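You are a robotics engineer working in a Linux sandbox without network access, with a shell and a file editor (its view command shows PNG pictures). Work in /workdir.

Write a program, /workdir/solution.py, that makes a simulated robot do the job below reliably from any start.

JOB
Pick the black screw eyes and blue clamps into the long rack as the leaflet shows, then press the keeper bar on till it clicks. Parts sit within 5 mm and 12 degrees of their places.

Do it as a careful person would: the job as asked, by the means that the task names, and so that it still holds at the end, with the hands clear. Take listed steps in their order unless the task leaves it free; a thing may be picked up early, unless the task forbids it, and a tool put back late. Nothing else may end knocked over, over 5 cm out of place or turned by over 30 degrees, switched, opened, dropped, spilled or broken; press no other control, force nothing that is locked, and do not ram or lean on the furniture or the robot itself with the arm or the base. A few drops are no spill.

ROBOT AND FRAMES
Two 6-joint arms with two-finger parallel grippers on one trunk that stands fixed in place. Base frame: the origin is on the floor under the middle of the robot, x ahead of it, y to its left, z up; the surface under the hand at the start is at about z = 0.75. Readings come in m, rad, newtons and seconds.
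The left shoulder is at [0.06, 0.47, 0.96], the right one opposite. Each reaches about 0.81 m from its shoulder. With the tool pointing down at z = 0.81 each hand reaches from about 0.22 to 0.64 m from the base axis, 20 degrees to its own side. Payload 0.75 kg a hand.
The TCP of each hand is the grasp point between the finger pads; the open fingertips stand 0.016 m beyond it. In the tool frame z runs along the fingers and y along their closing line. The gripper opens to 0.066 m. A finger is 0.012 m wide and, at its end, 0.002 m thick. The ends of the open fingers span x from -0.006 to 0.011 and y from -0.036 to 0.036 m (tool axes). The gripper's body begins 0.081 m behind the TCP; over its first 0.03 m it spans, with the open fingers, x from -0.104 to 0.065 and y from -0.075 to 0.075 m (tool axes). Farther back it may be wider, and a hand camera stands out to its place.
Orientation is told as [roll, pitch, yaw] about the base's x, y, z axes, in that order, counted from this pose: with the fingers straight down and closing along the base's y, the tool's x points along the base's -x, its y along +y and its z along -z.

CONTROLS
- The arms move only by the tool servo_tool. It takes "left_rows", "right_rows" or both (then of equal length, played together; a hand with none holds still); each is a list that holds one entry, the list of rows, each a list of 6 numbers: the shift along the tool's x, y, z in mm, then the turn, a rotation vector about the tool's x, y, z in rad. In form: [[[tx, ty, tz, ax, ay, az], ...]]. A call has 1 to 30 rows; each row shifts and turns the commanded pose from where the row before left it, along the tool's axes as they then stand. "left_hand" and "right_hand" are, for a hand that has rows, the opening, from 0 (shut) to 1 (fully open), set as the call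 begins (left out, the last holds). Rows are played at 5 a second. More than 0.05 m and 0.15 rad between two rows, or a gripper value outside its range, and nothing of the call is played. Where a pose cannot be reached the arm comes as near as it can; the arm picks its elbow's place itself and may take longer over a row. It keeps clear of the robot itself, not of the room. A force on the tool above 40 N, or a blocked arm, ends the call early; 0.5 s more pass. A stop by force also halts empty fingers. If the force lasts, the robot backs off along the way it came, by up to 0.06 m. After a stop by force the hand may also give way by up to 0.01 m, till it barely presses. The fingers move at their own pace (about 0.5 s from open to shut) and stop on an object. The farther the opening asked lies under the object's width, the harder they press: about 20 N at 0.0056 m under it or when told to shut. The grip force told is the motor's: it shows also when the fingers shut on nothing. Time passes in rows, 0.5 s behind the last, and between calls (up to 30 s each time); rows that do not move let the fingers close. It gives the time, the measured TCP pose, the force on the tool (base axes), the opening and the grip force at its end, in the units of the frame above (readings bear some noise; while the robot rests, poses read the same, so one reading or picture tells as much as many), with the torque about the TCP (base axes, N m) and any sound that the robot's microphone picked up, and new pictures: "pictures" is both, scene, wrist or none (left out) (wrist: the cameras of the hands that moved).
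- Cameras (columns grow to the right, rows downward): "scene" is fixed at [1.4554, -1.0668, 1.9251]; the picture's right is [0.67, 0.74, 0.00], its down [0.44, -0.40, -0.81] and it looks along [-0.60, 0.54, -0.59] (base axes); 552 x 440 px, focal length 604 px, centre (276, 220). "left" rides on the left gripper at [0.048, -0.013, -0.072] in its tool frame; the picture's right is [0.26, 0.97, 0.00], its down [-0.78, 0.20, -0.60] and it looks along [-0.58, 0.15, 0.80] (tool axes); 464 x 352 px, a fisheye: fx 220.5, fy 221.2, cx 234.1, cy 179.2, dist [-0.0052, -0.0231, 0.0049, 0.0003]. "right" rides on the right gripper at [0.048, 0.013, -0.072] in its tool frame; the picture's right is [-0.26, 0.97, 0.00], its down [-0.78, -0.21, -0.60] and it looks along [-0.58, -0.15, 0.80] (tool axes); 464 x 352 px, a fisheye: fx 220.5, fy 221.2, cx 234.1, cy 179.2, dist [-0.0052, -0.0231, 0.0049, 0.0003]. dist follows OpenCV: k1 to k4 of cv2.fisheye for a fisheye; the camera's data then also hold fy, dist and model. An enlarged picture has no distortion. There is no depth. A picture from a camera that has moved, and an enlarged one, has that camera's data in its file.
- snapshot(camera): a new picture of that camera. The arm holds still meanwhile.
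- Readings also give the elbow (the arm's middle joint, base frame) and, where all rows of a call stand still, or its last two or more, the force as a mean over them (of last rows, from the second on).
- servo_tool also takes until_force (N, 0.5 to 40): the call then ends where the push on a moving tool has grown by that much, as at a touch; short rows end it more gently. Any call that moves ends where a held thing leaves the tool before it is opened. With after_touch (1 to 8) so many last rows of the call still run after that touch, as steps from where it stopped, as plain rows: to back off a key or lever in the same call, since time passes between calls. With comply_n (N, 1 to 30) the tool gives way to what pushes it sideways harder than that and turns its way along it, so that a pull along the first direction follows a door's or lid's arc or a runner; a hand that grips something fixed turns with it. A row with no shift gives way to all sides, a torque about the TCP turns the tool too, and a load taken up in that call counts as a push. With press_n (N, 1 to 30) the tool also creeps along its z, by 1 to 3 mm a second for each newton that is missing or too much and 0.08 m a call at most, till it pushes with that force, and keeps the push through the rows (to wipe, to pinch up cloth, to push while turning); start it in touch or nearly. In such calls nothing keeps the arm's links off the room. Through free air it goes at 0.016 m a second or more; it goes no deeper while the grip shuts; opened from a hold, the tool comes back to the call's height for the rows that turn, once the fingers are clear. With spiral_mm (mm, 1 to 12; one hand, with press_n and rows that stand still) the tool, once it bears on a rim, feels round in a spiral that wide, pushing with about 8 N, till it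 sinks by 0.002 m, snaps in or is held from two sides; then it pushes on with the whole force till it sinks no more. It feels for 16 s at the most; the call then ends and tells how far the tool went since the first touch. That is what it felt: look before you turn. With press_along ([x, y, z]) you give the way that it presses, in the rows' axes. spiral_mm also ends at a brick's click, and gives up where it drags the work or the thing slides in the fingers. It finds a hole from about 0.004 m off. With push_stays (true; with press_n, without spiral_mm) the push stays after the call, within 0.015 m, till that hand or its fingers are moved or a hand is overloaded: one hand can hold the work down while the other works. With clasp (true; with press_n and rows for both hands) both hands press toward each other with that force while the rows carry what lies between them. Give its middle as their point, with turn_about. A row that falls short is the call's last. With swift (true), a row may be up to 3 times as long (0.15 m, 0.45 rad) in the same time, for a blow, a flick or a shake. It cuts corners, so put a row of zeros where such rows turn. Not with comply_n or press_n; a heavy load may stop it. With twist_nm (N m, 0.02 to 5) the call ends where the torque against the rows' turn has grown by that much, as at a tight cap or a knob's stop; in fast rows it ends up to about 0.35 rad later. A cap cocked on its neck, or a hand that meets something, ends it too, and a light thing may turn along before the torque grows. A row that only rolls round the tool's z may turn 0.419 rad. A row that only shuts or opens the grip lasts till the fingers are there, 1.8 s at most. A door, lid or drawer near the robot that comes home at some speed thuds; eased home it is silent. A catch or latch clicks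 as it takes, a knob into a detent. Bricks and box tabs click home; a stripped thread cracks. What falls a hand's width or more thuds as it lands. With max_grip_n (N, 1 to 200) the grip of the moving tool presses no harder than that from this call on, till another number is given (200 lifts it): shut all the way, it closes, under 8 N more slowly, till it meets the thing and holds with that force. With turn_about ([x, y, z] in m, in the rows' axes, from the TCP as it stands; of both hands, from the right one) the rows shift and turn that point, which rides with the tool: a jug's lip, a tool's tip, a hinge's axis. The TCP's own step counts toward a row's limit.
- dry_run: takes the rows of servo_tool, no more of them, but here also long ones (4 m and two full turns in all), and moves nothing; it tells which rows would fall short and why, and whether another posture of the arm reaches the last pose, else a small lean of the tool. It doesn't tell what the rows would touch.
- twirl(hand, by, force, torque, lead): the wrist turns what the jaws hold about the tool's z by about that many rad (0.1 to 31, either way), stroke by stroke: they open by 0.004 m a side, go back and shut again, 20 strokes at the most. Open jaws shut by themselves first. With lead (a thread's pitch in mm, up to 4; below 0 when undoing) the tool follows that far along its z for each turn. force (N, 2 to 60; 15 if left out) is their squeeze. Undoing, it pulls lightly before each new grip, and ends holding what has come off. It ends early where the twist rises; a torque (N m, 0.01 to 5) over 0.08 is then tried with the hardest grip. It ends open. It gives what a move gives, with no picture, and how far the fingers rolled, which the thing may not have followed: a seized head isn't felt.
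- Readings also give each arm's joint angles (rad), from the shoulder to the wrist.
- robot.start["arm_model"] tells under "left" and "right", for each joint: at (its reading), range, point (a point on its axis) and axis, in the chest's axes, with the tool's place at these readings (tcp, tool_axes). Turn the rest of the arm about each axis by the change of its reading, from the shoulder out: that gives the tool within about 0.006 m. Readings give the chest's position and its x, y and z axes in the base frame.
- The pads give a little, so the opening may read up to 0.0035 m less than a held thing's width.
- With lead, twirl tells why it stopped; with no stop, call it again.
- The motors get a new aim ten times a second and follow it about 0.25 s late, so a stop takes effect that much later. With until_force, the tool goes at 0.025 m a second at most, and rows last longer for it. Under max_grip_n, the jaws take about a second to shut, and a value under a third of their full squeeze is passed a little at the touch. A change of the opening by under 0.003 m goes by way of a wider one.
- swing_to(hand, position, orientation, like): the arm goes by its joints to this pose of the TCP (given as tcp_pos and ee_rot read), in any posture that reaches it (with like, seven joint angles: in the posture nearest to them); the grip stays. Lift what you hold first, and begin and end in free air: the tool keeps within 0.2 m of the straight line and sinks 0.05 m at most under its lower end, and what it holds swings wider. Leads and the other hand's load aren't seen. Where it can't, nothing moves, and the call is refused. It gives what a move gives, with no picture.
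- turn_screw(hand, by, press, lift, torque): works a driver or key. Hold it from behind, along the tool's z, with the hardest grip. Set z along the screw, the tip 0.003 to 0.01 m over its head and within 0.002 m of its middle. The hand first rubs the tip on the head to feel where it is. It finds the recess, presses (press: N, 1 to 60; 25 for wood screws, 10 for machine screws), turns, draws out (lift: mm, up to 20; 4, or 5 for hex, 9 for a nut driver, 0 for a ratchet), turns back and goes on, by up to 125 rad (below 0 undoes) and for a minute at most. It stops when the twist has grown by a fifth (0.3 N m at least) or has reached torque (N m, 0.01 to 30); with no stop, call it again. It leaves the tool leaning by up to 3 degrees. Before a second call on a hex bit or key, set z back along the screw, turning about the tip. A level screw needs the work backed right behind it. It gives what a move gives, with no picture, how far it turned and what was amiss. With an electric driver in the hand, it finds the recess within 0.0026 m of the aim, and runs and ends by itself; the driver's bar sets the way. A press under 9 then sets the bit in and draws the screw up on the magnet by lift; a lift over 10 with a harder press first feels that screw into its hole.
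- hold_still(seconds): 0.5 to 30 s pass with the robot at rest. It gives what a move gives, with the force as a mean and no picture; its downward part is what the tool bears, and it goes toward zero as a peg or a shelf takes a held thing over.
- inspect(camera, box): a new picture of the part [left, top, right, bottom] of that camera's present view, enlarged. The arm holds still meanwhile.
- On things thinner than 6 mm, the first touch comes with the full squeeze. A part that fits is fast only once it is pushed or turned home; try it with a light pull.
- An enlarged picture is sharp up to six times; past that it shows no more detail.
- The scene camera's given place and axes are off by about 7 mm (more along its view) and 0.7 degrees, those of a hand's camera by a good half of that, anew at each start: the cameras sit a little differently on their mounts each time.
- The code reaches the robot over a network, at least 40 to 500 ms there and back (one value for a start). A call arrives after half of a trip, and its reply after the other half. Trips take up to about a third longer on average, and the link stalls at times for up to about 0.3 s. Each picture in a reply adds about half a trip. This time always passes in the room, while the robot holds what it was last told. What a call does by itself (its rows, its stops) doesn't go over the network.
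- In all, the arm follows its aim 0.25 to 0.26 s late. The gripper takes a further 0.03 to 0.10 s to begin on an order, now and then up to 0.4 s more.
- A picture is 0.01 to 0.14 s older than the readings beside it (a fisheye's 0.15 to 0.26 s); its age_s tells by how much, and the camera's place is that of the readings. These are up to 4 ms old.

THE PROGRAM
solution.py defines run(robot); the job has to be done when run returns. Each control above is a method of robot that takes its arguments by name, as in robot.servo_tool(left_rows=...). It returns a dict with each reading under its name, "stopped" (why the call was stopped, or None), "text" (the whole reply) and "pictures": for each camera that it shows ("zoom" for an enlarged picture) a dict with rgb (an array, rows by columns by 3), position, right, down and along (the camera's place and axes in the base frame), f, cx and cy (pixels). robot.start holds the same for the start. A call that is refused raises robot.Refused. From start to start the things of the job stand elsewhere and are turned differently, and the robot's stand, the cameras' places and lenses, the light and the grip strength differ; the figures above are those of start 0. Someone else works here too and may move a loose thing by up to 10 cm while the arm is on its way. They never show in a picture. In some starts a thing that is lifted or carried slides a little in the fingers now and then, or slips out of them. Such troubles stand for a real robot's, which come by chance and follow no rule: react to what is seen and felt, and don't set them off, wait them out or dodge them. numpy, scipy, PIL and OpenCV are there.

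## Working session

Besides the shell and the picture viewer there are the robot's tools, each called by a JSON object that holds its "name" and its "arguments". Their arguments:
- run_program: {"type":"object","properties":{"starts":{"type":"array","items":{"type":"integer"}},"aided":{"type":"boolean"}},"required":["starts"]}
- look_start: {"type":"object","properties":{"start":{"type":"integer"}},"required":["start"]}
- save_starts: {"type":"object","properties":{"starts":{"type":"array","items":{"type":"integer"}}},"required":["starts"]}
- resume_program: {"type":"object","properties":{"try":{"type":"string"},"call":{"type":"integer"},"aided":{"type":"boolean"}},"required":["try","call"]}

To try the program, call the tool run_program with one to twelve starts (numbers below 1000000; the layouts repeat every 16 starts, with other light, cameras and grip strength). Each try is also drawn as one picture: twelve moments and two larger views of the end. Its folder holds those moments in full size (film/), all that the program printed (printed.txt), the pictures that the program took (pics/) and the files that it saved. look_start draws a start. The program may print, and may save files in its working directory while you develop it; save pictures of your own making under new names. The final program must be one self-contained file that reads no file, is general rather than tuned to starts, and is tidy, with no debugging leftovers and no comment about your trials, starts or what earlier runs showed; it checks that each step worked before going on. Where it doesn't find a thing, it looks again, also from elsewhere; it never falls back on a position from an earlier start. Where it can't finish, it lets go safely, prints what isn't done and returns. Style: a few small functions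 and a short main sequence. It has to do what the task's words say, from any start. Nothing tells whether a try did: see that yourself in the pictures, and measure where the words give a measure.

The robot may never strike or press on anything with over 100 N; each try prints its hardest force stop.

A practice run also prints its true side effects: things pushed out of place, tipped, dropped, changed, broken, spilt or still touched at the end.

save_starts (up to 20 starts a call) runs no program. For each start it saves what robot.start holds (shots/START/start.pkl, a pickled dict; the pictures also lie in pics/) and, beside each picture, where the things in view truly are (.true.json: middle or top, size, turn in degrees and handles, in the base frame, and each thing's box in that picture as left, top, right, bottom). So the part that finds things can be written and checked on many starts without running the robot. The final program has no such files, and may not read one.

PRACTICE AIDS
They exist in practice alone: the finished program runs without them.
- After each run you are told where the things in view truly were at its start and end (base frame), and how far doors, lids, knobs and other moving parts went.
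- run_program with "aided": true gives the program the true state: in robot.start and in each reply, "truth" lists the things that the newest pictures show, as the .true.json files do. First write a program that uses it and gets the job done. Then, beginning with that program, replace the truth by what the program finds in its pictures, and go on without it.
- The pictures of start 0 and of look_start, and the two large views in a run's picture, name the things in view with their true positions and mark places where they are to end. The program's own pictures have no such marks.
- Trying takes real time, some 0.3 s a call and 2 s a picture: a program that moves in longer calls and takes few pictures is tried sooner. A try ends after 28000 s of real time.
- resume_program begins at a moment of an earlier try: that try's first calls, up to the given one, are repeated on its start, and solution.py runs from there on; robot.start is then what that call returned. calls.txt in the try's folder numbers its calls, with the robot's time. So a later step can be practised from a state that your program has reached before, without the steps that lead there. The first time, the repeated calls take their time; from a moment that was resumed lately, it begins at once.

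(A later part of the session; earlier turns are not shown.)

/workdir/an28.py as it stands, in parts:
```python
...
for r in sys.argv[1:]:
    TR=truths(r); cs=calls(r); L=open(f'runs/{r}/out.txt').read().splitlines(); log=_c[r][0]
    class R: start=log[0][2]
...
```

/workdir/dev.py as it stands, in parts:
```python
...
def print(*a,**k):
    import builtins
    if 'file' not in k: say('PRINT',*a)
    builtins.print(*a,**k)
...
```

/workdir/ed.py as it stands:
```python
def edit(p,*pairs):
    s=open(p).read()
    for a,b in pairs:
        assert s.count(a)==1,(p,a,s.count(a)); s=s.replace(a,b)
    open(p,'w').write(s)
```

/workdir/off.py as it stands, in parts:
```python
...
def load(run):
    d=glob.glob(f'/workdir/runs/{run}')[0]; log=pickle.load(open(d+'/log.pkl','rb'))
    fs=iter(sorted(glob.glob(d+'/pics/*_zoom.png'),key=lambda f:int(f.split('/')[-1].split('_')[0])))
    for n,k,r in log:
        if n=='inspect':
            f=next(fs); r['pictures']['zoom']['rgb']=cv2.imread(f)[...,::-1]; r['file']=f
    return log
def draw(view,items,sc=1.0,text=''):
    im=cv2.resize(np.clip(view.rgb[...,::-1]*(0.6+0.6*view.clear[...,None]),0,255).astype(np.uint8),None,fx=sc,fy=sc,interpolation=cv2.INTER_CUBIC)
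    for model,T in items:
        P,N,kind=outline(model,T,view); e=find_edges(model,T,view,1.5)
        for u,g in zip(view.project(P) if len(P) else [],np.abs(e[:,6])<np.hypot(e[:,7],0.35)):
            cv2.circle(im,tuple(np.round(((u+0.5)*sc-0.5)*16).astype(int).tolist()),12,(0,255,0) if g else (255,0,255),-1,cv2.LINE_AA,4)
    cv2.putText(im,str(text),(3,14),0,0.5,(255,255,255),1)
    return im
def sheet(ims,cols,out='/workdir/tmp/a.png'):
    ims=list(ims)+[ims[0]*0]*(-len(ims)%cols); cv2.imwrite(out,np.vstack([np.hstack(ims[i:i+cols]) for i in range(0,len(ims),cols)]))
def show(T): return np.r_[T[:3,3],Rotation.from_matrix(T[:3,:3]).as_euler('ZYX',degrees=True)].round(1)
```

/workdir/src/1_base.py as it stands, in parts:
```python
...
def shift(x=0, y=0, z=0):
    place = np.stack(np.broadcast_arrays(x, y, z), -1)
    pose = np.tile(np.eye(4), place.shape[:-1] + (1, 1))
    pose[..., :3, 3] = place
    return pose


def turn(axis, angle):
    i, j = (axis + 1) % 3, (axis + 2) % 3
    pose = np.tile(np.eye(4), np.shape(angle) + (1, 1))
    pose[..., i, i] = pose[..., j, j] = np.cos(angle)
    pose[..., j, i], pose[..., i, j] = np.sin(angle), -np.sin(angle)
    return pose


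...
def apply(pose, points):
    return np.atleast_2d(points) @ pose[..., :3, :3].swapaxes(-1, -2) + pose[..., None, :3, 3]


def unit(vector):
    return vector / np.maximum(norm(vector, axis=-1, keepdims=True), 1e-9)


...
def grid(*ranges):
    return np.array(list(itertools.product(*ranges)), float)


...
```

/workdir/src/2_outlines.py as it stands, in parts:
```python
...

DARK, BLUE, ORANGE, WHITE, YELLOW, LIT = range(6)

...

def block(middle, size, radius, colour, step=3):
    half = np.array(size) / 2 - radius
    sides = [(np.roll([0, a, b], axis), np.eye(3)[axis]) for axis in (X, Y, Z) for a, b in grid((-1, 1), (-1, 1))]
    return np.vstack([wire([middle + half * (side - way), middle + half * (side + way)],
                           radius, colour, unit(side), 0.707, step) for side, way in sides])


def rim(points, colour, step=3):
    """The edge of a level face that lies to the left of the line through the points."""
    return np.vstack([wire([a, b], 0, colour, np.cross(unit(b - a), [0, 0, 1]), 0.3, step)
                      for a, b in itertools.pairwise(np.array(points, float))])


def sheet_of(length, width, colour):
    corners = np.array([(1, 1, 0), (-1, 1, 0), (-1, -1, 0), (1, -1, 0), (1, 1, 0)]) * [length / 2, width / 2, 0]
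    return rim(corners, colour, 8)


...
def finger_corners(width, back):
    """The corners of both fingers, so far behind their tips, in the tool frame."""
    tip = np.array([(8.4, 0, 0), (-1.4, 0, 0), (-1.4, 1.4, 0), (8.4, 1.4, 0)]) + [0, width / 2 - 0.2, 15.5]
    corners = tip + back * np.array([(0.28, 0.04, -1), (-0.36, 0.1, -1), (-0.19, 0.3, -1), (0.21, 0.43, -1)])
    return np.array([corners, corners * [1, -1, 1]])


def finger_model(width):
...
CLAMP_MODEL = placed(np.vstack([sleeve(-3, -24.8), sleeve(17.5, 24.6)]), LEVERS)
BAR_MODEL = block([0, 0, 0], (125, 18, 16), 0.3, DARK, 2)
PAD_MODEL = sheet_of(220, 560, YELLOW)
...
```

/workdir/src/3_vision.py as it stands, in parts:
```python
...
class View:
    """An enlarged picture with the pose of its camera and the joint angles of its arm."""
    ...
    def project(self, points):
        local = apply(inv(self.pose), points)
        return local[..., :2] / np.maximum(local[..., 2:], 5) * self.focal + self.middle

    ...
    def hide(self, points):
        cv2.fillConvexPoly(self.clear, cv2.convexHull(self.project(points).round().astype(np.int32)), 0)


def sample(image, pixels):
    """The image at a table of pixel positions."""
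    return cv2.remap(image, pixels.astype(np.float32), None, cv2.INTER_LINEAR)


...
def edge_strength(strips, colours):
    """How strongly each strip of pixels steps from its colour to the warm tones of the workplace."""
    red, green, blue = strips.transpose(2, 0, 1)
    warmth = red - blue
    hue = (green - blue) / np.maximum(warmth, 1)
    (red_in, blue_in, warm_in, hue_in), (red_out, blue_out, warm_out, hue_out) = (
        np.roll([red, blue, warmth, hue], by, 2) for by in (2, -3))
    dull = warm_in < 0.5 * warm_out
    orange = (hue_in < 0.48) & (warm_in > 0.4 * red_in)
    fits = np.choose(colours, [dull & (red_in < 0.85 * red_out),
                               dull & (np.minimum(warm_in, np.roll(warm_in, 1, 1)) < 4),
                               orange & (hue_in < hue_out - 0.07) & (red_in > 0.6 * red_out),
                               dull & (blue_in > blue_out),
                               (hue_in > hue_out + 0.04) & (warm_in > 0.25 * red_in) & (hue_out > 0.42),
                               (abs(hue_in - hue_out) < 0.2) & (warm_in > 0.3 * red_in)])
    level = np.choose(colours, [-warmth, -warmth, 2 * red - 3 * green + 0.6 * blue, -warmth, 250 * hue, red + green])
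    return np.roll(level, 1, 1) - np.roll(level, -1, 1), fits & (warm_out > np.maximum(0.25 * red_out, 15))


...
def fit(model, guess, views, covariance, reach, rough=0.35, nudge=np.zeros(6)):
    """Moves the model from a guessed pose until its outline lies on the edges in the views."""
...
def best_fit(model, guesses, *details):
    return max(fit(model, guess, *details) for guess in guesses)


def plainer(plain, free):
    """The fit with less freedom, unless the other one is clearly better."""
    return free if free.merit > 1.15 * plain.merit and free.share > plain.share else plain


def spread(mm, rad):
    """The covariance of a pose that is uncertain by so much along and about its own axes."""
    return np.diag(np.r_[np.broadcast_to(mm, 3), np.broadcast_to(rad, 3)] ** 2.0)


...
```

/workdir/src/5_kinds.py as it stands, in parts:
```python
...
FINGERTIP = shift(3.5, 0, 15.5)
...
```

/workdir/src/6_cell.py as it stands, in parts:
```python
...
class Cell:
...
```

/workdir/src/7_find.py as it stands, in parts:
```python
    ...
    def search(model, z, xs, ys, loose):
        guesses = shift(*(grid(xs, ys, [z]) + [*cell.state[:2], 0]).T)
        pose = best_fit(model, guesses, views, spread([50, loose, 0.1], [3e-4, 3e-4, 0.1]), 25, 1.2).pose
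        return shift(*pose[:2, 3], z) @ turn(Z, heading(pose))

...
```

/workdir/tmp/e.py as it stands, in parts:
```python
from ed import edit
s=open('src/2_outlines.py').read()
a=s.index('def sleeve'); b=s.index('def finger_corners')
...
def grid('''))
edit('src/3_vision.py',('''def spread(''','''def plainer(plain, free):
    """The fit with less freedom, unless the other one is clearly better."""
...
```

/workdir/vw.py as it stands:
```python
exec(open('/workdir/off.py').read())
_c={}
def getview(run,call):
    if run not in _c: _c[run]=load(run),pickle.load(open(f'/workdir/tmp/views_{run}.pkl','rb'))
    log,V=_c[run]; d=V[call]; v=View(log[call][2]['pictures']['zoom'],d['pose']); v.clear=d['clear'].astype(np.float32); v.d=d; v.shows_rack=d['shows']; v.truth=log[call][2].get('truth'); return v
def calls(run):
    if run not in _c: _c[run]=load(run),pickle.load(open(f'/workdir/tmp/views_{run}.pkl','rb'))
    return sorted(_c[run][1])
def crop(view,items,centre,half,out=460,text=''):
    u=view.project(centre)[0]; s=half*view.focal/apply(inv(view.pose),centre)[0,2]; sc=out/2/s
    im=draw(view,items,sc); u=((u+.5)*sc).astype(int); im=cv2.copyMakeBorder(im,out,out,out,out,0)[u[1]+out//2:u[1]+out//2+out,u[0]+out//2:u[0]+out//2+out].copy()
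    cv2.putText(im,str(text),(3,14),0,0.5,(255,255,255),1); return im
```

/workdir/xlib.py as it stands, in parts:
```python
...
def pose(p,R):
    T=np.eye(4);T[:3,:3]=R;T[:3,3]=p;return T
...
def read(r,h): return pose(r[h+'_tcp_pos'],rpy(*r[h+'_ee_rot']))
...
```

```bash
cd /workdir && cat > an33.py <<'EOF'
exec(open('vw.py').read())
r='020_start19'; ims=[]; cs=calls(r)
sel=[]
for c in (225,314,319,366):
    sel+=[cs[cs.index(c)-1],c]
for c in sel:
    v=getview(r,c)
    im=draw(v,[],0.75,f'{c} {v.d["side"]} {v.pose[:3,3].round()}')
    for x,z,col in((140,826,(0,0,255)),(150,826,(0,255,255)),(190,750,(255,255,0))):
        u=v.project(np.array([(x,y,z) for y in range(-100,300,5)]))
        for p in u: cv2.circle(im,tuple((p*0.75).round().astype(int).tolist()),1,col,-1)
    ims.append(im)
sheet(ims,4)
EOF
python an33.py
```

```text
(no output)
```

View /workdir/tmp/a.png

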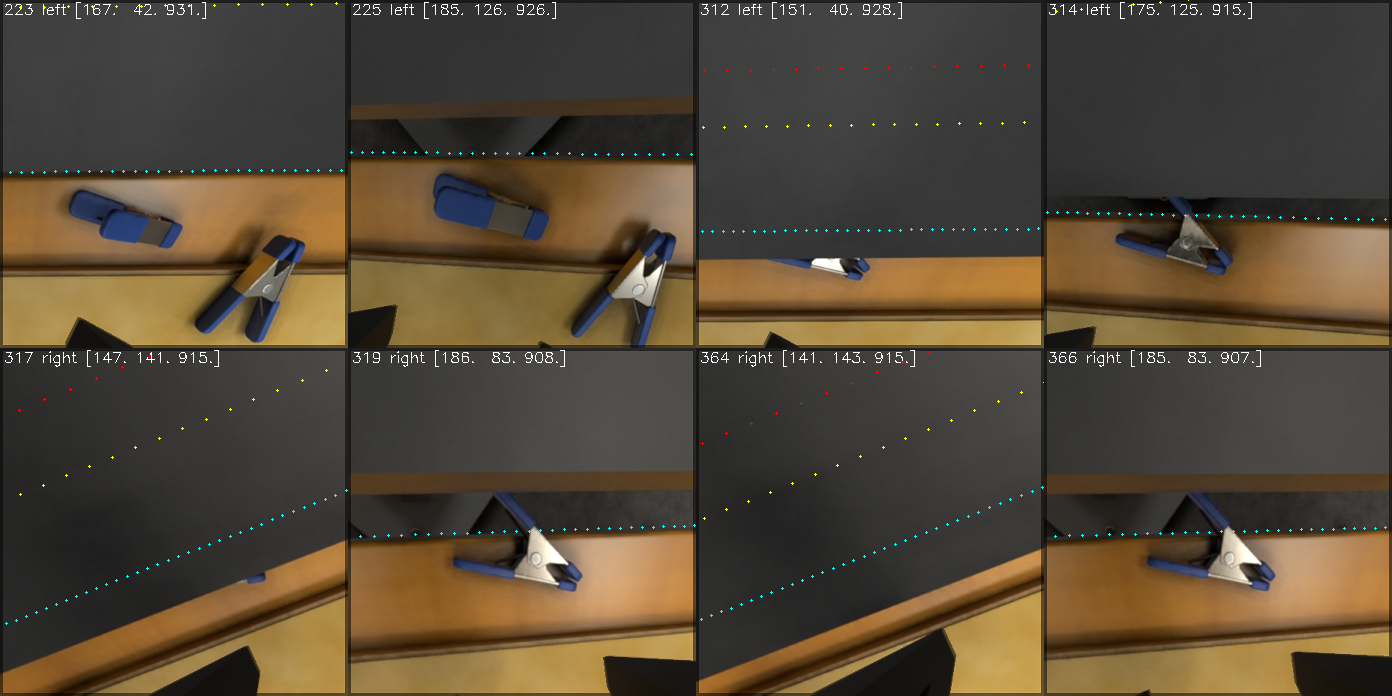

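```bash
cd /workdir && cat > an34.py <<'EOF'
exec(open('vw.py').read())
r='020_start23'; ims=[]; cs=calls(r)
P=shift(517.4,-132.1,757.3)@turn(Z,np.radians(87.7))
for c in (424,426,429,488,490,737):
    v=getview(r,c)
    f=fit(BAR_MODEL,P,[v],spread([3,3,.3],[.002,.002,.03]),5)
    ims.append(crop(v,[(BAR_MODEL,f.pose)],P[:3,3],75,420,f'{c} {f.matched:.0f} {f.share:.2f}'))
    if c in(426,429):
      for x in (-40,0,40):
        pts=apply(f.pose,np.array([(x,y,8) for y in np.arange(-6,-14,-1.)]))
        print(c,x,sample(v.rgb,v.project(pts)[None])[0].round().astype(int).tolist())
sheet(ims,3)
EOF
python an34.py
```

```text
426 -40 [[62, 56, 50], [61, 54, 49], [62, 54, 47], [61, 48, 37], [61, 42, 26], [64, 43, 25], [66, 43, 24], [69, 45, 24]]
426 0 [[68, 62, 56], [66, 60, 55], [64, 58, 51], [66, 51, 40], [68, 46, 30], [66, 42, 21], [63, 38, 14], [67, 42, 14]]
426 40 [[76, 69, 62], [74, 67, 61], [73, 64, 58], [76, 63, 52], [85, 68, 54], [80, 61, 47], [68, 50, 33], [57, 39, 17]]
429 -40 [[45, 38, 31], [44, 38, 30], [45, 37, 29], [41, 24, 11], [36, 18, 4], [36, 17, 2], [56, 29, 5], [63, 31, 4]]
429 0 [[54, 48, 42], [53, 47, 41], [51, 43, 36], [55, 38, 20], [54, 31, 8], [55, 33, 8], [72, 45, 15], [86, 56, 20]]
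429 40 [[62, 55, 49], [60, 54, 48], [59, 52, 47], [39, 31, 23], [29, 19, 6], [36, 25, 9], [49, 33, 13], [73, 51, 24]]
```

View /workdir/tmp/a.png

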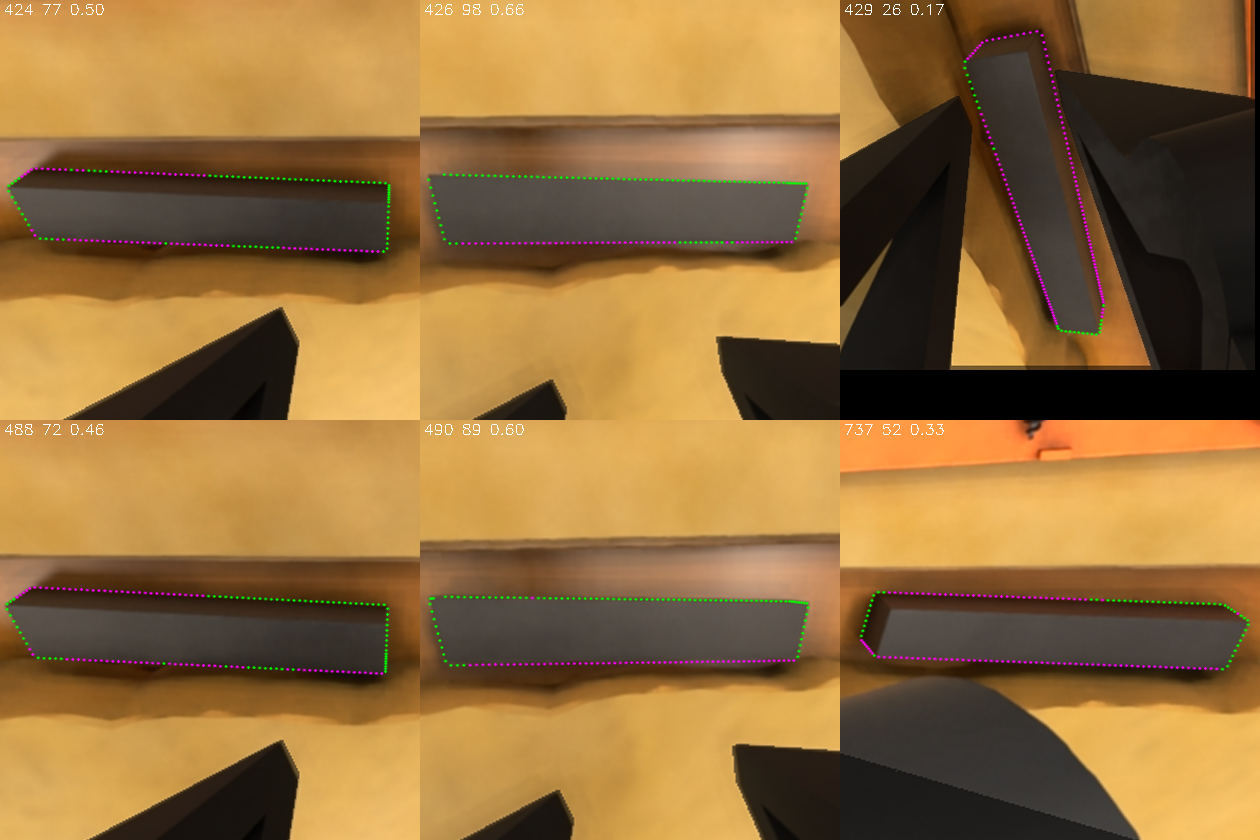

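```bash
cd /workdir && cat > e11.py <<'EOF'
from ed import edit
edit('src/2_outlines.py',
("DARK, BLUE, ORANGE, WHITE, YELLOW, LIT = range(6)","DARK, GREY, BLUE, ORANGE, WHITE, YELLOW, LIT = range(7)"),
("""def sheet_of(length, width, colour):
    corners = np.array([(1, 1, 0), (-1, 1, 0), (-1, -1, 0), (1, -1, 0), (1, 1, 0)]) * [length / 2, width / 2, 0]
    return rim(corners, colour, 8)""",
"""def sheet_of(length, width, colour, z=0, step=8):
    corners = np.array([(1, 1, 1), (-1, 1, 1), (-1, -1, 1), (1, -1, 1), (1, 1, 1)]) * [length / 2, width / 2, z]
    return rim(corners, colour, step)"""),
("BAR_MODEL = block([0, 0, 0], (125, 18, 16), 0.3, DARK, 2)",
"""BAR_MODEL = np.vstack([[rod for rod in block([0, 0, 0], (125, 18, 16), 0.3, DARK, 3) if rod[Z] < 7],
                       sheet_of(125, 18, GREY, 8, 2)])"""))
edit('src/3_vision.py',
("""[dull & (red_in < 0.85 * red_out),
""","""[dull & (red_in < 0.85 * red_out),
                               dull,
"""),
("""    level = np.choose(colours, [-warmth, -warmth, 2 * red - 3 * green + 0.6 * blue, -warmth, 250 * hue, red + green])
""","""    level = np.select([colours == ORANGE, colours == YELLOW, colours == LIT],
                      [2 * red - 3 * green + 0.6 * blue, 250 * hue, red + green], -warmth)
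"""))
EOF
python e11.py; cat > an35.py <<'EOF'
exec(open('vw.py').read())
OLD=block([0, 0, 0], (125, 18, 16), 0.3, DARK, 2); ims=[]
for r in ('020_start23','020_start24','019_start8','019_start1'):
    n=0
    for c in calls(r)[::-1]:
        v=getview(r,c); B=[t for t in v.d['things'] if t[0]=='keeper bar']
        if not B: continue
        P=B[0][1]; u=v.project(P[:3,3])[0]
        if norm((P-v.pose)[:3,3])>200 or not (100<u).all() or not (u<364).all(): continue
        f,g=(fit(m,P,[v],spread([3,3,.3],[.002,.002,.03]),5) for m in (OLD,BAR_MODEL))
        print(r[-2:],c,B[0][2],'old %.0f %.2f new %.0f %.2f'%(f.matched,f.share,g.matched,g.share),show(inv(f.pose)@g.pose)[:4])
        n+=1
        if n in (2,4,6): ims.append(crop(v,[(BAR_MODEL,g.pose)],P[:3,3],75,330,f'{r[-2:]} {c} {g.matched:.0f} {g.share:.2f}'))
        if n>7: break
sheet(ims,4)
EOF
python an35.py
```

```text
23 549 False old 97 0.66 new 151 0.96 [-0. -0. -0. -0.]
23 547 False old 67 0.43 new 159 0.82 [-0.  -0.1 -0.  -0.2]
23 490 False old 75 0.50 new 138 0.80 [ 0.   0.6 -0.2 -0. ]
23 488 False old 59 0.38 new 144 0.75 [-0.   0.  -0.1  0.1]
23 429 False old 25 0.16 new 134 0.69 [-0.6  0.3  0.1 -0.1]
23 426 False old 99 0.67 new 154 0.99 [ 0.  -0.  -0.1 -0. ]
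23 424 False old 76 0.49 new 160 0.84 [-0.  -0.1 -0.  -0.1]
24 382 False old 142 0.97 new 122 0.68 [ 0.   0.1 -0.1 -0.1]
24 379 False old 84 0.55 new 144 0.76 [-0.1 -0.  -0.1 -0. ]
24 377 False old 137 0.87 new 186 0.94 [-0.2  0.2 -0.1  0.1]
24 306 False old 34 0.27 new 120 0.72 [0.6 0.8 0.5 0.5]
t8 427 False old 128 0.94 new 107 0.77 [-0.4 -0.2  0.4 -0. ]
t8 317 False old 72 0.77 new 93 0.76 [ 0.4  0.1 -0.1 -0.1]
t8 309 False old 72 0.73 new 98 0.77 [ 0.4  0.2 -0.1 -0.1]
t8 306 False old 80 0.79 new 103 0.79 [ 0.4  0.2 -0.1 -0. ]
t8 303 False old 79 0.82 new 101 0.80 [ 0.4  0.1 -0.1 -0.1]
t8 300 False old 28 0.30 new 70 0.53 [-4.2  0.8  0.5  0.3]
t8 295 False old 76 0.75 new 106 0.79 [ 0.7  0.2 -0.  -0.1]
t8 292 False old 69 0.71 new 102 0.79 [ 0.6  0.2 -0.1 -0.1]
```

View /workdir/tmp/a.png

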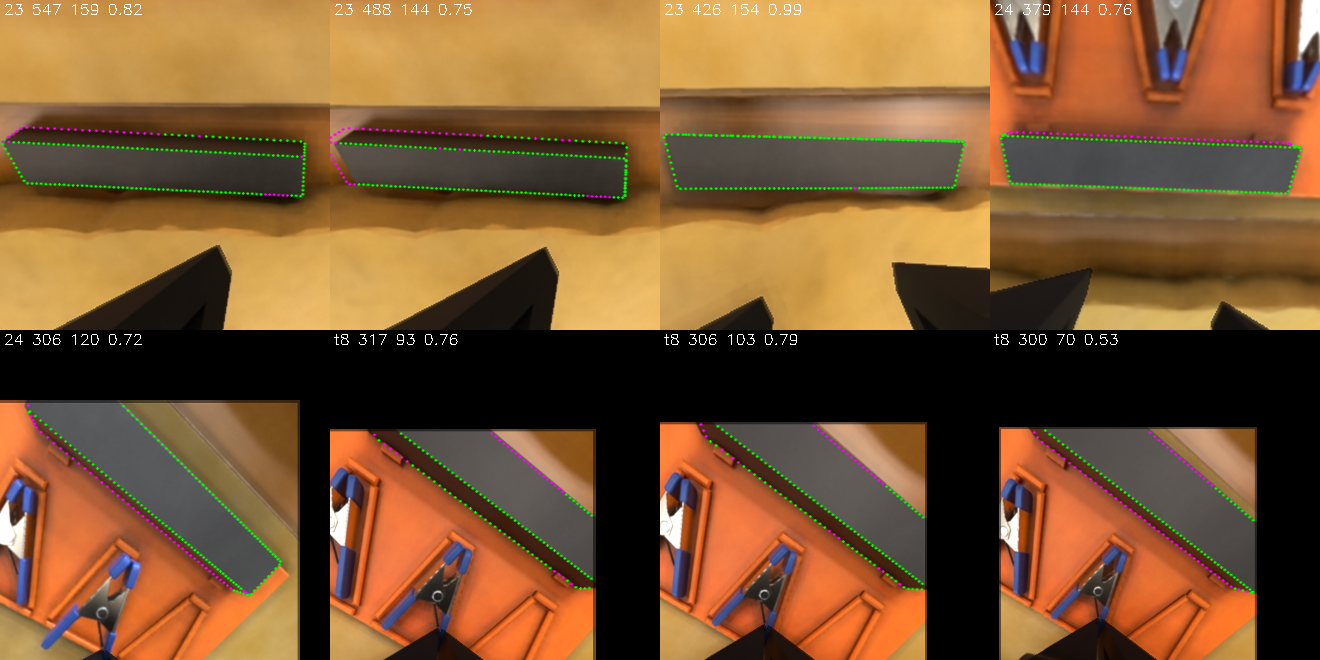

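```bash
cd /workdir && cat > an36.py <<'EOF'
exec(open('vw.py').read())
import re
OLD=block([0, 0, 0], (125, 18, 16), 0.3, DARK, 2); ims=[]
for r in ('020_start17','020_start20','020_start24','020_start26','020_start27','020_start28'):
    log=load(r)
    class R: start=log[0][2]
    cell=Cell(R); kind=None; out=[]
    for l in open(f'runs/{r}/out.txt'):
        m=re.search(r' pick ([LR]) (\w+)',l)
        if m: arm=cell.arms[m[1]=='R']; kind=m[2]
        m=re.search(r'check_hold w(\S+) grip<([^>]*)>',l)
        if m and kind=='bar':
            c=int(l[1:l.index(']')]); g=np.array(m[2].replace('|',' ').split(),float); G=shift(*g[:3]); G[:3,:3]=Rotation.from_euler('ZYX',g[3:],degrees=True).as_matrix()
            hold=FINGERTIP@turn(X,np.pi)@inv(G); v=View(log[c][2]['pictures']['zoom'],arm.mount)
            f=best_fit(finger_model(float(m[1])),shift(*grid((-4,0,4),(-4,0,4)).T),[v],spread(4,.005),8); v.pose=inv(f.pose)@v.pose
            for finger in np.concatenate([finger_corners(float(m[1]), back) for back in (-1.5, 80)], 1): v.hide(finger)
            f,g=(fit(m,hold,[v],spread([3,1,1],[.005,.005,.02]),5) for m in (OLD,BAR_MODEL))
            out.append('%d %.2f/%.2f %s'%(c,f.share,g.share,show(inv(f.pose)@g.pose)[:3]))
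    print(r[-2:],*out); ims.append(crop(v,[(BAR_MODEL,g.pose)],apply(hold,[0,0,0])[0]+[-25,0,0],55,400,f'{r[-2:]} {c} {g.matched:.0f} {g.share:.2f}'))
sheet(ims,3)
EOF
python an36.py
```

```text
17 300 0.97/0.73 [-0.2  0.4  0.7] 302 1.00/0.84 [-0.2  0.4  0.7] 353 0.99/0.87 [-0.   0.1  0.2] 355 0.88/0.87 [-0.   0.2  0.1] 360 0.83/0.85 [-0.  -0.  -0.2]
20 277 0.91/0.81 [-0.2  0.2  0.3] 281 0.89/0.91 [-0.1  0.1  0.1] 285 0.90/0.90 [-0.1  0.1  0. ]
24 387 0.78/0.72 [0.2 0.6 1.3] 389 0.69/0.72 [ 0.1  0.1 -0. ] 393 0.64/0.68 [ 0.2 -0.5 -1.6]
26 372 0.85/0.75 [-0.3  0.8  2.2] 374 0.90/0.78 [-0.1  0.3  0.7] 378 0.89/0.85 [-0.1  0.2  0.4]
27 268 0.95/0.89 [ 0.2 -0.2  0.4] 270 0.83/0.83 [ 0.1 -0.1  0.2] 275 0.82/0.83 [ 0.1 -0.1 -0.1]
28 361 0.91/0.81 [1.  0.6 1.4] 363 0.79/0.64 [1.5 0.9 2.1] 409 0.94/0.95 [ 0.1 -0.3  0.6] 411 0.86/0.88 [ 0.  -0.  -0.2] 416 0.74/0.75 [ 0.  -0.  -0.1] 420 0.72/0.72 [ 0.  -0.  -0.1]
```

View /workdir/tmp/a.png

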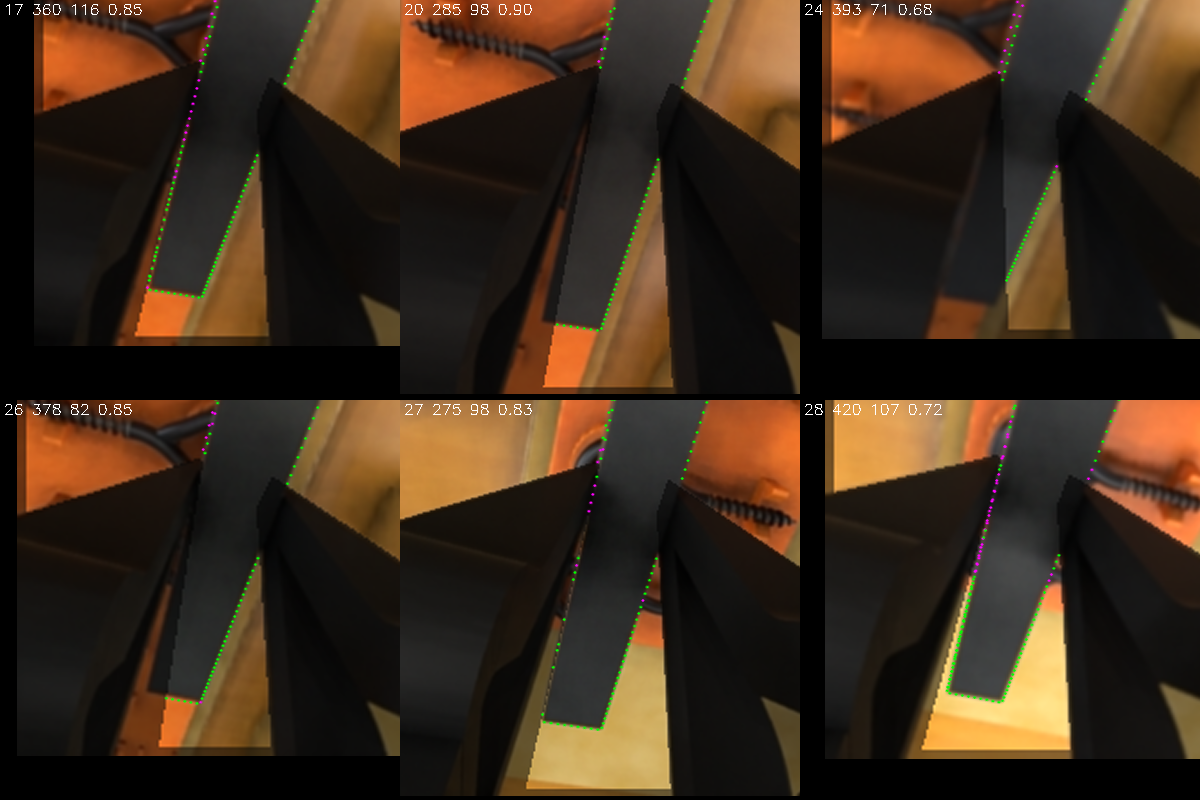

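```bash
cd /workdir && cat > e12.py <<'EOF'
from ed import edit
edit('src/2_outlines.py',
("def block(middle, size, radius, colour, step=3):","def block(middle, size, radius, colour, strict=0.707):"),
("radius, colour, unit(side), 0.707, step) for side","radius, colour, unit(side), strict, 3) for side"),
("0.3, DARK, 3) if rod[Z] < 7]","0.3, DARK, 0.86) if rod[Z] < 7]"))
edit('src/3_vision.py',
("    return free if free.merit > 1.15 * plain.merit and free.share > plain.share else plain",
 "    return free if free.matched > 1.13 * plain.matched and free.share > 1.13 * plain.share else plain"))
EOF
python e12.py; python an36.py; python an35.py | cut -c1-70 | head -11; OMP_NUM_THREADS=1 python an28.py 019_start8 019_start3 019_start1 020_start19 020_start23 020_start24 2>&1 | grep -v "^ \[" | cut -c1-150
```

```text
17 300 0.00/0.88 [ 1.4 -0.1 -1.7] 302 0.00/0.87 [ 1.7 -0.  -2.1] 353 0.00/0.91 [-2.4 -0.4 -4.2] 355 0.00/0.83 [-2.9 -0.5 -5.1] 360 0.00/0.89 [-2.3 -0.5 -4.5]
20 277 0.00/0.94 [-1.   0.4  0.6] 281 0.00/1.00 [-0.8 -0.1 -2.4] 285 0.00/0.99 [-0.6 -0.1 -1.9]
24 387 0.00/0.82 [-2.   0.3 -0.5] 389 0.00/0.81 [-1.1  0.4 -0.5] 393 0.00/0.85 [-1.4 -0.2 -1.9]
26 372 0.00/0.92 [-0.3  0.   1. ] 374 0.00/0.88 [-2.1  0.1 -2.3] 378 0.00/0.87 [-1.7  0.1 -1.9]
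27 268 0.00/0.90 [ 1.5 -0.1 -2.1] 270 0.00/0.86 [ 1.4  0.2 -3.8] 275 0.00/0.91 [ 1.1  0.1 -2.7]
28 361 0.00/0.86 [-0.5  0.1 -0.2] 363 0.00/0.72 [0.1 0.3 0.7] 409 0.00/0.98 [ 1.2  0.  -0.2] 411 0.00/0.93 [ 1.5  0.5 -3.5] 416 0.00/0.77 [ 0.8  0.4 -2.1] 420 0.00/0.76 [ 1.3  0.5 -3.1]
23 549 False old 0 0.00 new 134 0.95 [-0.4 -1.6  0.1 -0.1]
23 547 False old 0 0.00 new 154 0.82 [-0.6 -1.5 -0.1 -0.2]
23 490 False old 0 0.00 new 127 0.89 [-2.  -0.6 -0.2  0. ]
23 488 False old 0 0.00 new 140 0.75 [ 0.9  0.8 -0.2 -0.3]
23 429 False old 0 0.00 new 132 0.70 [ 1.5  0.3  0.2 -0.1]
23 426 False old 0 0.00 new 141 0.99 [ 0.8 -1.1 -0.   0.2]
23 424 False old 0 0.00 new 158 0.84 [-0.3 -1.1 -0.1 -0. ]
24 382 False old 0 0.00 new 73 0.53 [-0.  -0.8  0.1  0.2]
24 379 False old 0 0.00 new 143 0.98 [-1.9  0.9  0.1 -0.3]
24 377 False old 0 0.00 new 174 0.93 [-1.3 -1.1  0.5  0.3]
24 306 False old 0 0.00 new 114 0.94 [-2.7  0.9  0.5 -0.1]
8 77 w eye ok plain n211/206 s0.84/0.82 ratio 0.96 ftilt 3 base 57 z 761.9/764 tilt 0/0 False
8 111 w eye ok plain n218/221 s0.88/0.88 ratio 1.02 ftilt 2 base 56 z 762.0/764 tilt 0/0 False
8 268 clamp ok FREE  n101/138 s0.68/0.97 ratio 1.63 ftilt 7 base 57 z 774.7/777 tilt 7/8 False
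8 272 clamp ok FREE  n109/143 s0.73/0.97 ratio 1.51 ftilt 7 base 65 z 775.4/777 tilt 7/8 False
8 418 clamp ok FREE  n108/138 s0.73/0.96 ratio 1.48 ftilt 7 base 55 z 775.5/777 tilt 7/7 False
019_start8 19 [[-0.24 -0.27 -0.67 -0.51  0.9  -0.46  0.21 -0.75 -0.4  -1.33 -0.07 -0.17  1.12  0.19  0.28  0.24  0.33  0.18  0.33]
3 83 w eye ok FREE  n130/168 s0.52/0.67 ratio 1.46 ftilt 19 base 56 z 760.5/764 tilt 19/17 False
3 177 w eye ok plain n180/183 s0.72/0.73 ratio 1.03 ftilt 0 base 56 z 762.3/764 tilt 0/0 False
3 282 clamp ok FREE  n36/97 s0.27/0.53 ratio 3.80 ftilt 89 base 57 z 758.5/752 tilt 89/90 False
3 316 clamp ok plain n129/126 s0.85/0.82 ratio 0.96 ftilt 2 base 54 z 765.0/767 tilt 0/0 False
3 342 clamp ok FREE  n37/101 s0.28/0.55 ratio 3.85 ftilt 89 base 58 z 758.0/752 tilt 89/90 False
3 443 clamp ok plain n119/122 s0.80/0.81 ratio 1.03 ftilt 2 base 61 z 764.6/767 tilt 0/0 False
3 461 clamp ok plain n126/129 s0.84/0.84 ratio 1.02 ftilt 1 base 56 z 764.8/767 tilt 0/0 False
3 465 clamp ok plain n116/120 s0.83/0.81 ratio 1.02 ftilt 1 base 59 z 764.9/767 tilt 0/0 False
3 622 clamp ok FREE  n33/97 s0.26/0.54 ratio 4.17 ftilt 89 base 57 z 758.6/752 tilt 89/90 False
3 659 clamp ok FREE  n32/102 s0.23/0.54 ratio 4.96 ftilt 89 base 53 z 758.3/752 tilt 89/90 False
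3 688 clamp ok FREE  n34/99 s0.25/0.55 ratio 4.34 ftilt 89 base 51 z 758.7/752 tilt 89/90 False
019_start3 22 [[ 0.3  -1.3  -0.    0.18  0.47 -0.11  0.32 -0.4   0.1   0.67  0.82 -0.49 -0.38 -0.54 -0.55 -0.12 -0.53 -0.02 -0.49 -0.36  0.   -0.47]
1 108 w eye ok FREE  n172/203 s0.69/0.81 ratio 1.27 ftilt 11 base 59 z 761.2/760 tilt 11/10 False
1 134 w eye ok FREE  n151/182 s0.60/0.73 ratio 1.33 ftilt 9 base 61 z 755.3/759 tilt 9/9 False
019_start1 16 [[-0.44  0.6   0.16  0.08 -0.21  1.02 -0.37 -0.6  -0.53  0.29  0.18 -0.   -0.26 -0.29 -0.41 -0.21]
9 83 w eye ok FREE  n150/196 s0.60/0.78 ratio 1.50 ftilt 22 base 86 z 761.8/764 tilt 22/17 False
9 166 w eye ok FREE  n144/200 s0.58/0.80 ratio 1.64 ftilt 9 base 95 z 768.1/770 tilt 9/9 False
9 225 clamp ok FREE  n31/96 s0.29/0.52 ratio 4.16 ftilt 90 base 87 z 758.1/752 tilt 90/90 False
9 277 clamp ok plain n159/155 s0.86/0.86 ratio 0.97 ftilt 1 base 67 z 764.8/767 tilt 0/0 False
9 314 clamp ok plain n58/64 s0.55/0.51 ratio 1.07 ftilt 5 base 89 z 753.4/756 tilt 0/0 False
9 319 clamp NO plain n46/49 s0.35/0.30 ratio 0.97 ftilt 8 base 70 z 755.5/756 tilt 0/0 False
9 361 clamp ok plain n52/54 s0.45/0.45 ratio 1.04 ftilt 4 base 70 z 754.4/756 tilt 0/0 False
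9 366 clamp NO plain n42/47 s0.36/0.30 ratio 1.02 ftilt 7 base 75 z 755.1/756 tilt 0/0 False
9 483 clamp ok plain n51/53 s0.40/0.42 ratio 1.07 ftilt 6 base 69 z 754.5/756 tilt 0/0 False
9 488 clamp ok plain n60/60 s0.45/0.44 ratio 1.00 ftilt 6 base 72 z 754.6/756 tilt 0/0 False
9 530 clamp ok plain n57/60 s0.47/0.42 ratio 1.01 ftilt 13 base 69 z 754.7/756 tilt 0/0 False
9 535 clamp NO plain n43/49 s0.32/0.32 ratio 1.14 ftilt 9 base 70 z 756.2/756 tilt 0/0 False
9 578 clamp ok plain n62/69 s0.49/0.50 ratio 1.12 ftilt 10 base 68 z 754.2/756 tilt 0/0 False
9 583 clamp NO plain n44/52 s0.34/0.32 ratio 1.14 ftilt 8 base 77 z 752.9/756 tilt 0/0 False
9 623 clamp ok plain n61/68 s0.49/0.49 ratio 1.12 ftilt 13 base 69 z 754.2/756 tilt 0/0 False
9 628 clamp NO plain n43/45 s0.31/0.31 ratio 1.06 ftilt 6 base 77 z 753.8/756 tilt 0/0 False
9 668 clamp ok plain n58/55 s0.55/0.56 ratio 0.95 ftilt 5 base 70 z 753.9/756 tilt 0/0 False
9 673 clamp ok plain n46/44 s0.41/0.39 ratio 0.94 ftilt 13 base 74 z 754.1/756 tilt 0/0 False
020_start19 8 [[-1.22  0.5   0.72 -0.39  0.41 -0.85 -1.04 -1.12]
3 159 w eye ok plain n205/208 s0.82/0.83 ratio 1.02 ftilt 4 base 88 z 761.0/764 tilt 0/0 False
3 184 w eye ok FREE  n150/220 s0.60/0.88 ratio 1.78 ftilt 22 base 87 z 760.3/759 tilt 22/21 False
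3 212 clamp ok FREE  n60/157 s0.42/0.86 ratio 3.72 ftilt 29 base 73 z 760.0/764 tilt 29/28 False
3 240 clamp ok FREE  n41/82 s0.35/0.47 ratio 2.34 ftilt 92 base 86 z 759.3/768 tilt 92/90 False
3 582 clamp ok plain n138/142 s0.94/0.95 ratio 1.03 ftilt 1 base 81 z 771.3/773 tilt 0/0 False
3 635 w eye ok FREE  n72/178 s0.34/0.80 ratio 3.81 ftilt 35 base 90 z 775.4/774 tilt 35/35 False
3 745 w eye ok FREE  n78/167 s0.38/0.81 ratio 3.10 ftilt 35 base 76 z 774.9/774 tilt 35/34 False
020_start23 48 [[-0.39 -0.26  0.4   0.53  0.08 -0.55 -0.29 -0.98 -0.72 -0.12 -0.2  -0.86 -0.94  0.92  0.46  0.08 -0.25 -1.53 -1.24  0.08  0.33  0.22 -
  -1.23 -0.85 -1.42  0.09  0.16  0.56 -1.55  0.05  0.12  0.8   0.87  1.15]
   0.99  1.01  1.03  1.17  1.    1.01  1.01  1.03  1.14  1.02  1.03  0.99]
   2.13  0.43  1.57  3.74  1.52  2.32  1.89  1.23  3.48  2.73  2.06  1.59]]
4 76 w eye ok plain n181/179 s0.72/0.72 ratio 0.99 ftilt 2 base 85 z 761.7/764 tilt 0/0 False
4 104 w eye ok plain n184/187 s0.74/0.75 ratio 1.02 ftilt 2 base 88 z 761.7/764 tilt 0/0 False
4 133 w eye ok plain n194/214 s0.78/0.86 ratio 1.17 ftilt 4 base 90 z 762.2/764 tilt 0/0 False
4 164 w eye ok plain n156/153 s0.62/0.61 ratio 0.97 ftilt 3 base 83 z 766.6/764 tilt 0/0 False
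020_start24 20 [[-0.82 -0.21 -0.67 -0.15 -0.87 -0.29 -0.11 -0.73 -0.07  0.65 -1.59 -0.28 -0.04 -0.41 -0.33 -1.58  1.19  0.24  0.5  -1.39]
```

```bash
cd /workdir && sed -i 's/0.3, DARK, 2)/0.3, DARK)/' an35.py an36.py && cat > an37.py <<'EOF'
exec(open('vw.py').read())
OLD=block([0, 0, 0], (125, 18, 16), 0.3, DARK); ims=[]
v=getview('020_start24',382); P=[t for t in v.d['things'] if t[0]=='keeper bar'][0][1]
for m in (OLD,BAR_MODEL):
    f=fit(m,P,[v],spread([3,3,.3],[.002,.002,.03]),5); print(show(f.pose),apply(inv(f.pose),v.pose[:3,3]))
    ims.append(crop(v,[(m,f.pose)],P[:3,3],75,560,f'{f.matched:.0f} {f.share:.2f}'))
sheet(ims,2)
EOF
python an37.py; python an36.py
```

```text
[466.7 104.2 773.9 -90.6   0.    0.2] [[ 56.18  20.58 113.02]]
[467.4 104.2 774.1 -90.2  -0.    0.2] [[ 56.37  19.35 112.85]]
17 300 0.94/0.88 [-0.6  0.6  1.2] 302 1.00/0.87 [-0.6  0.5  1.2] 353 1.00/0.91 [-0.   0.1 -0.2] 355 0.65/0.83 [ 0.1 -0.2 -1.2] 360 0.70/0.89 [ 0.1 -0.3 -1.2]
20 277 0.91/0.94 [-0.2  0.3  0.5] 281 0.90/1.00 [-0.2  0.2  0.2] 285 0.88/0.99 [-0.1  0.1  0.1]
24 387 0.75/0.82 [0.4 0.6 1. ] 389 0.72/0.81 [0.3 0.2 0.3] 393 0.67/0.85 [ 0.3 -0.5 -1.7]
26 372 0.85/0.92 [-0.3  0.8  2.1] 374 0.70/0.88 [ 0.  -0.  -0.4] 378 0.90/0.87 [-0.1  0.3  0.5]
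27 268 0.96/0.90 [ 0.3 -0.3  0.7] 270 0.76/0.86 [ 0.1 -0.1 -0.1] 275 0.80/0.91 [ 0.1 -0.1 -0.1]
28 361 0.92/0.86 [1.  0.6 1.4] 363 0.77/0.72 [1.5 1.  2.4] 409 0.94/0.98 [ 0.1 -0.5  0.7] 411 0.89/0.93 [ 0.  -0.  -0.3] 416 0.75/0.77 [ 0.  -0.1 -0.1] 420 0.72/0.76 [ 0.  -0.  -0.3]
```

View /workdir/tmp/a.png

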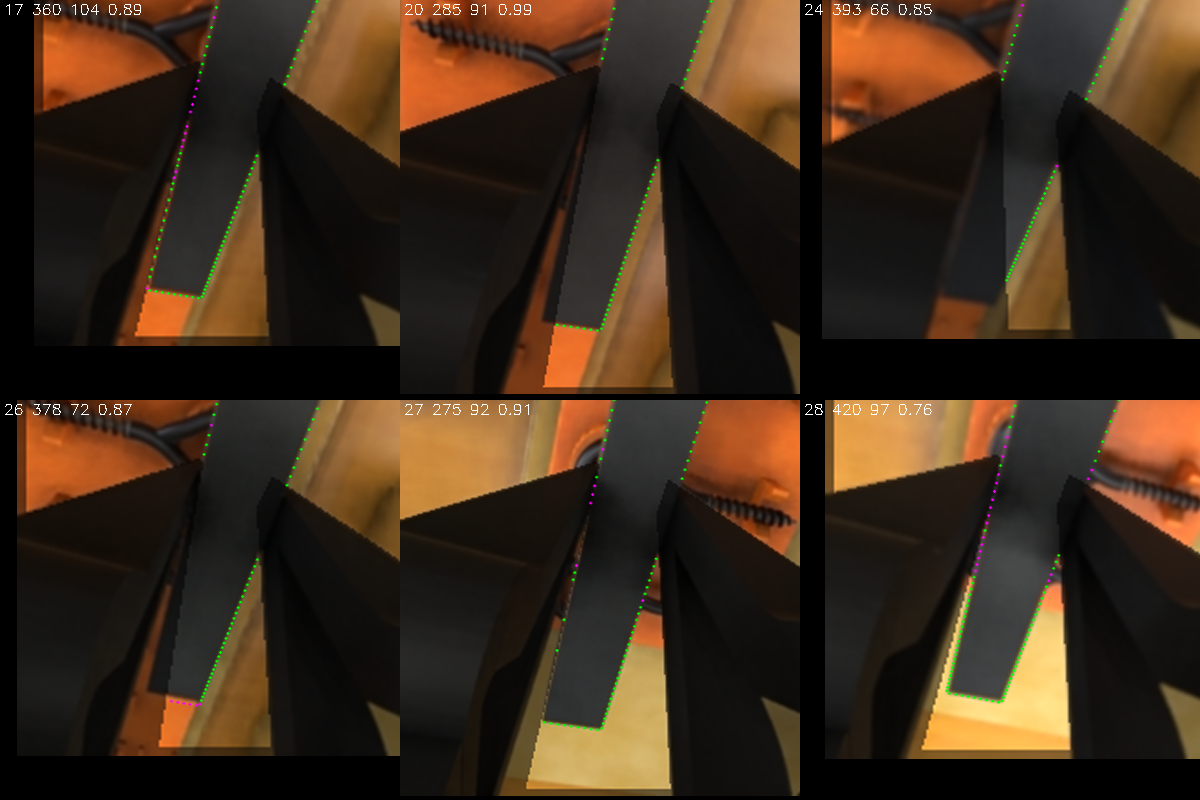

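```bash
cd /workdir && sed -i "s/out.append('%d %.2f\/%.2f %s'%(c,f.share,g.share,show(inv(f.pose)@g.pose)\[:3\]))/out.append('%d y %.1f\/%.1f'%(c,f.pose[1,3],g.pose[1,3]))/" an36.py && python an36.py; grep -h "check_hold w1[5-9]" runs/020_start*/out.txt | awk '{print $5}' | tr '\n' ' '
```

```text
17 300 y -0.9/-0.3 302 y -0.9/-0.3 353 y 0.7/0.6 355 y 0.5/0.7 360 y 0.3/0.6
20 277 y 0.3/0.1 281 y 0.5/0.3 285 y 0.4/0.2
24 387 y 1.2/0.6 389 y 0.8/0.5 393 y 0.6/1.1
26 372 y 1.3/0.6 374 y 0.4/0.4 378 y 0.7/0.4
27 268 y 0.4/0.1 270 y 0.6/0.5 275 y 0.5/0.4
28 361 y 1.3/0.6 363 y 1.5/0.5 409 y 1.0/0.5 411 y 0.9/0.9 416 y 0.9/0.8 420 y 0.9/0.9
0.3 0.3 0.2 0.2 0.1 0.4 0.1 0.1 0.7 0.7 0.7 0.6 0.5 0.5 -0.2 -0.2 -0.3 0.5 1.0 -0.5 -0.5 -0.5 -0.5 
```

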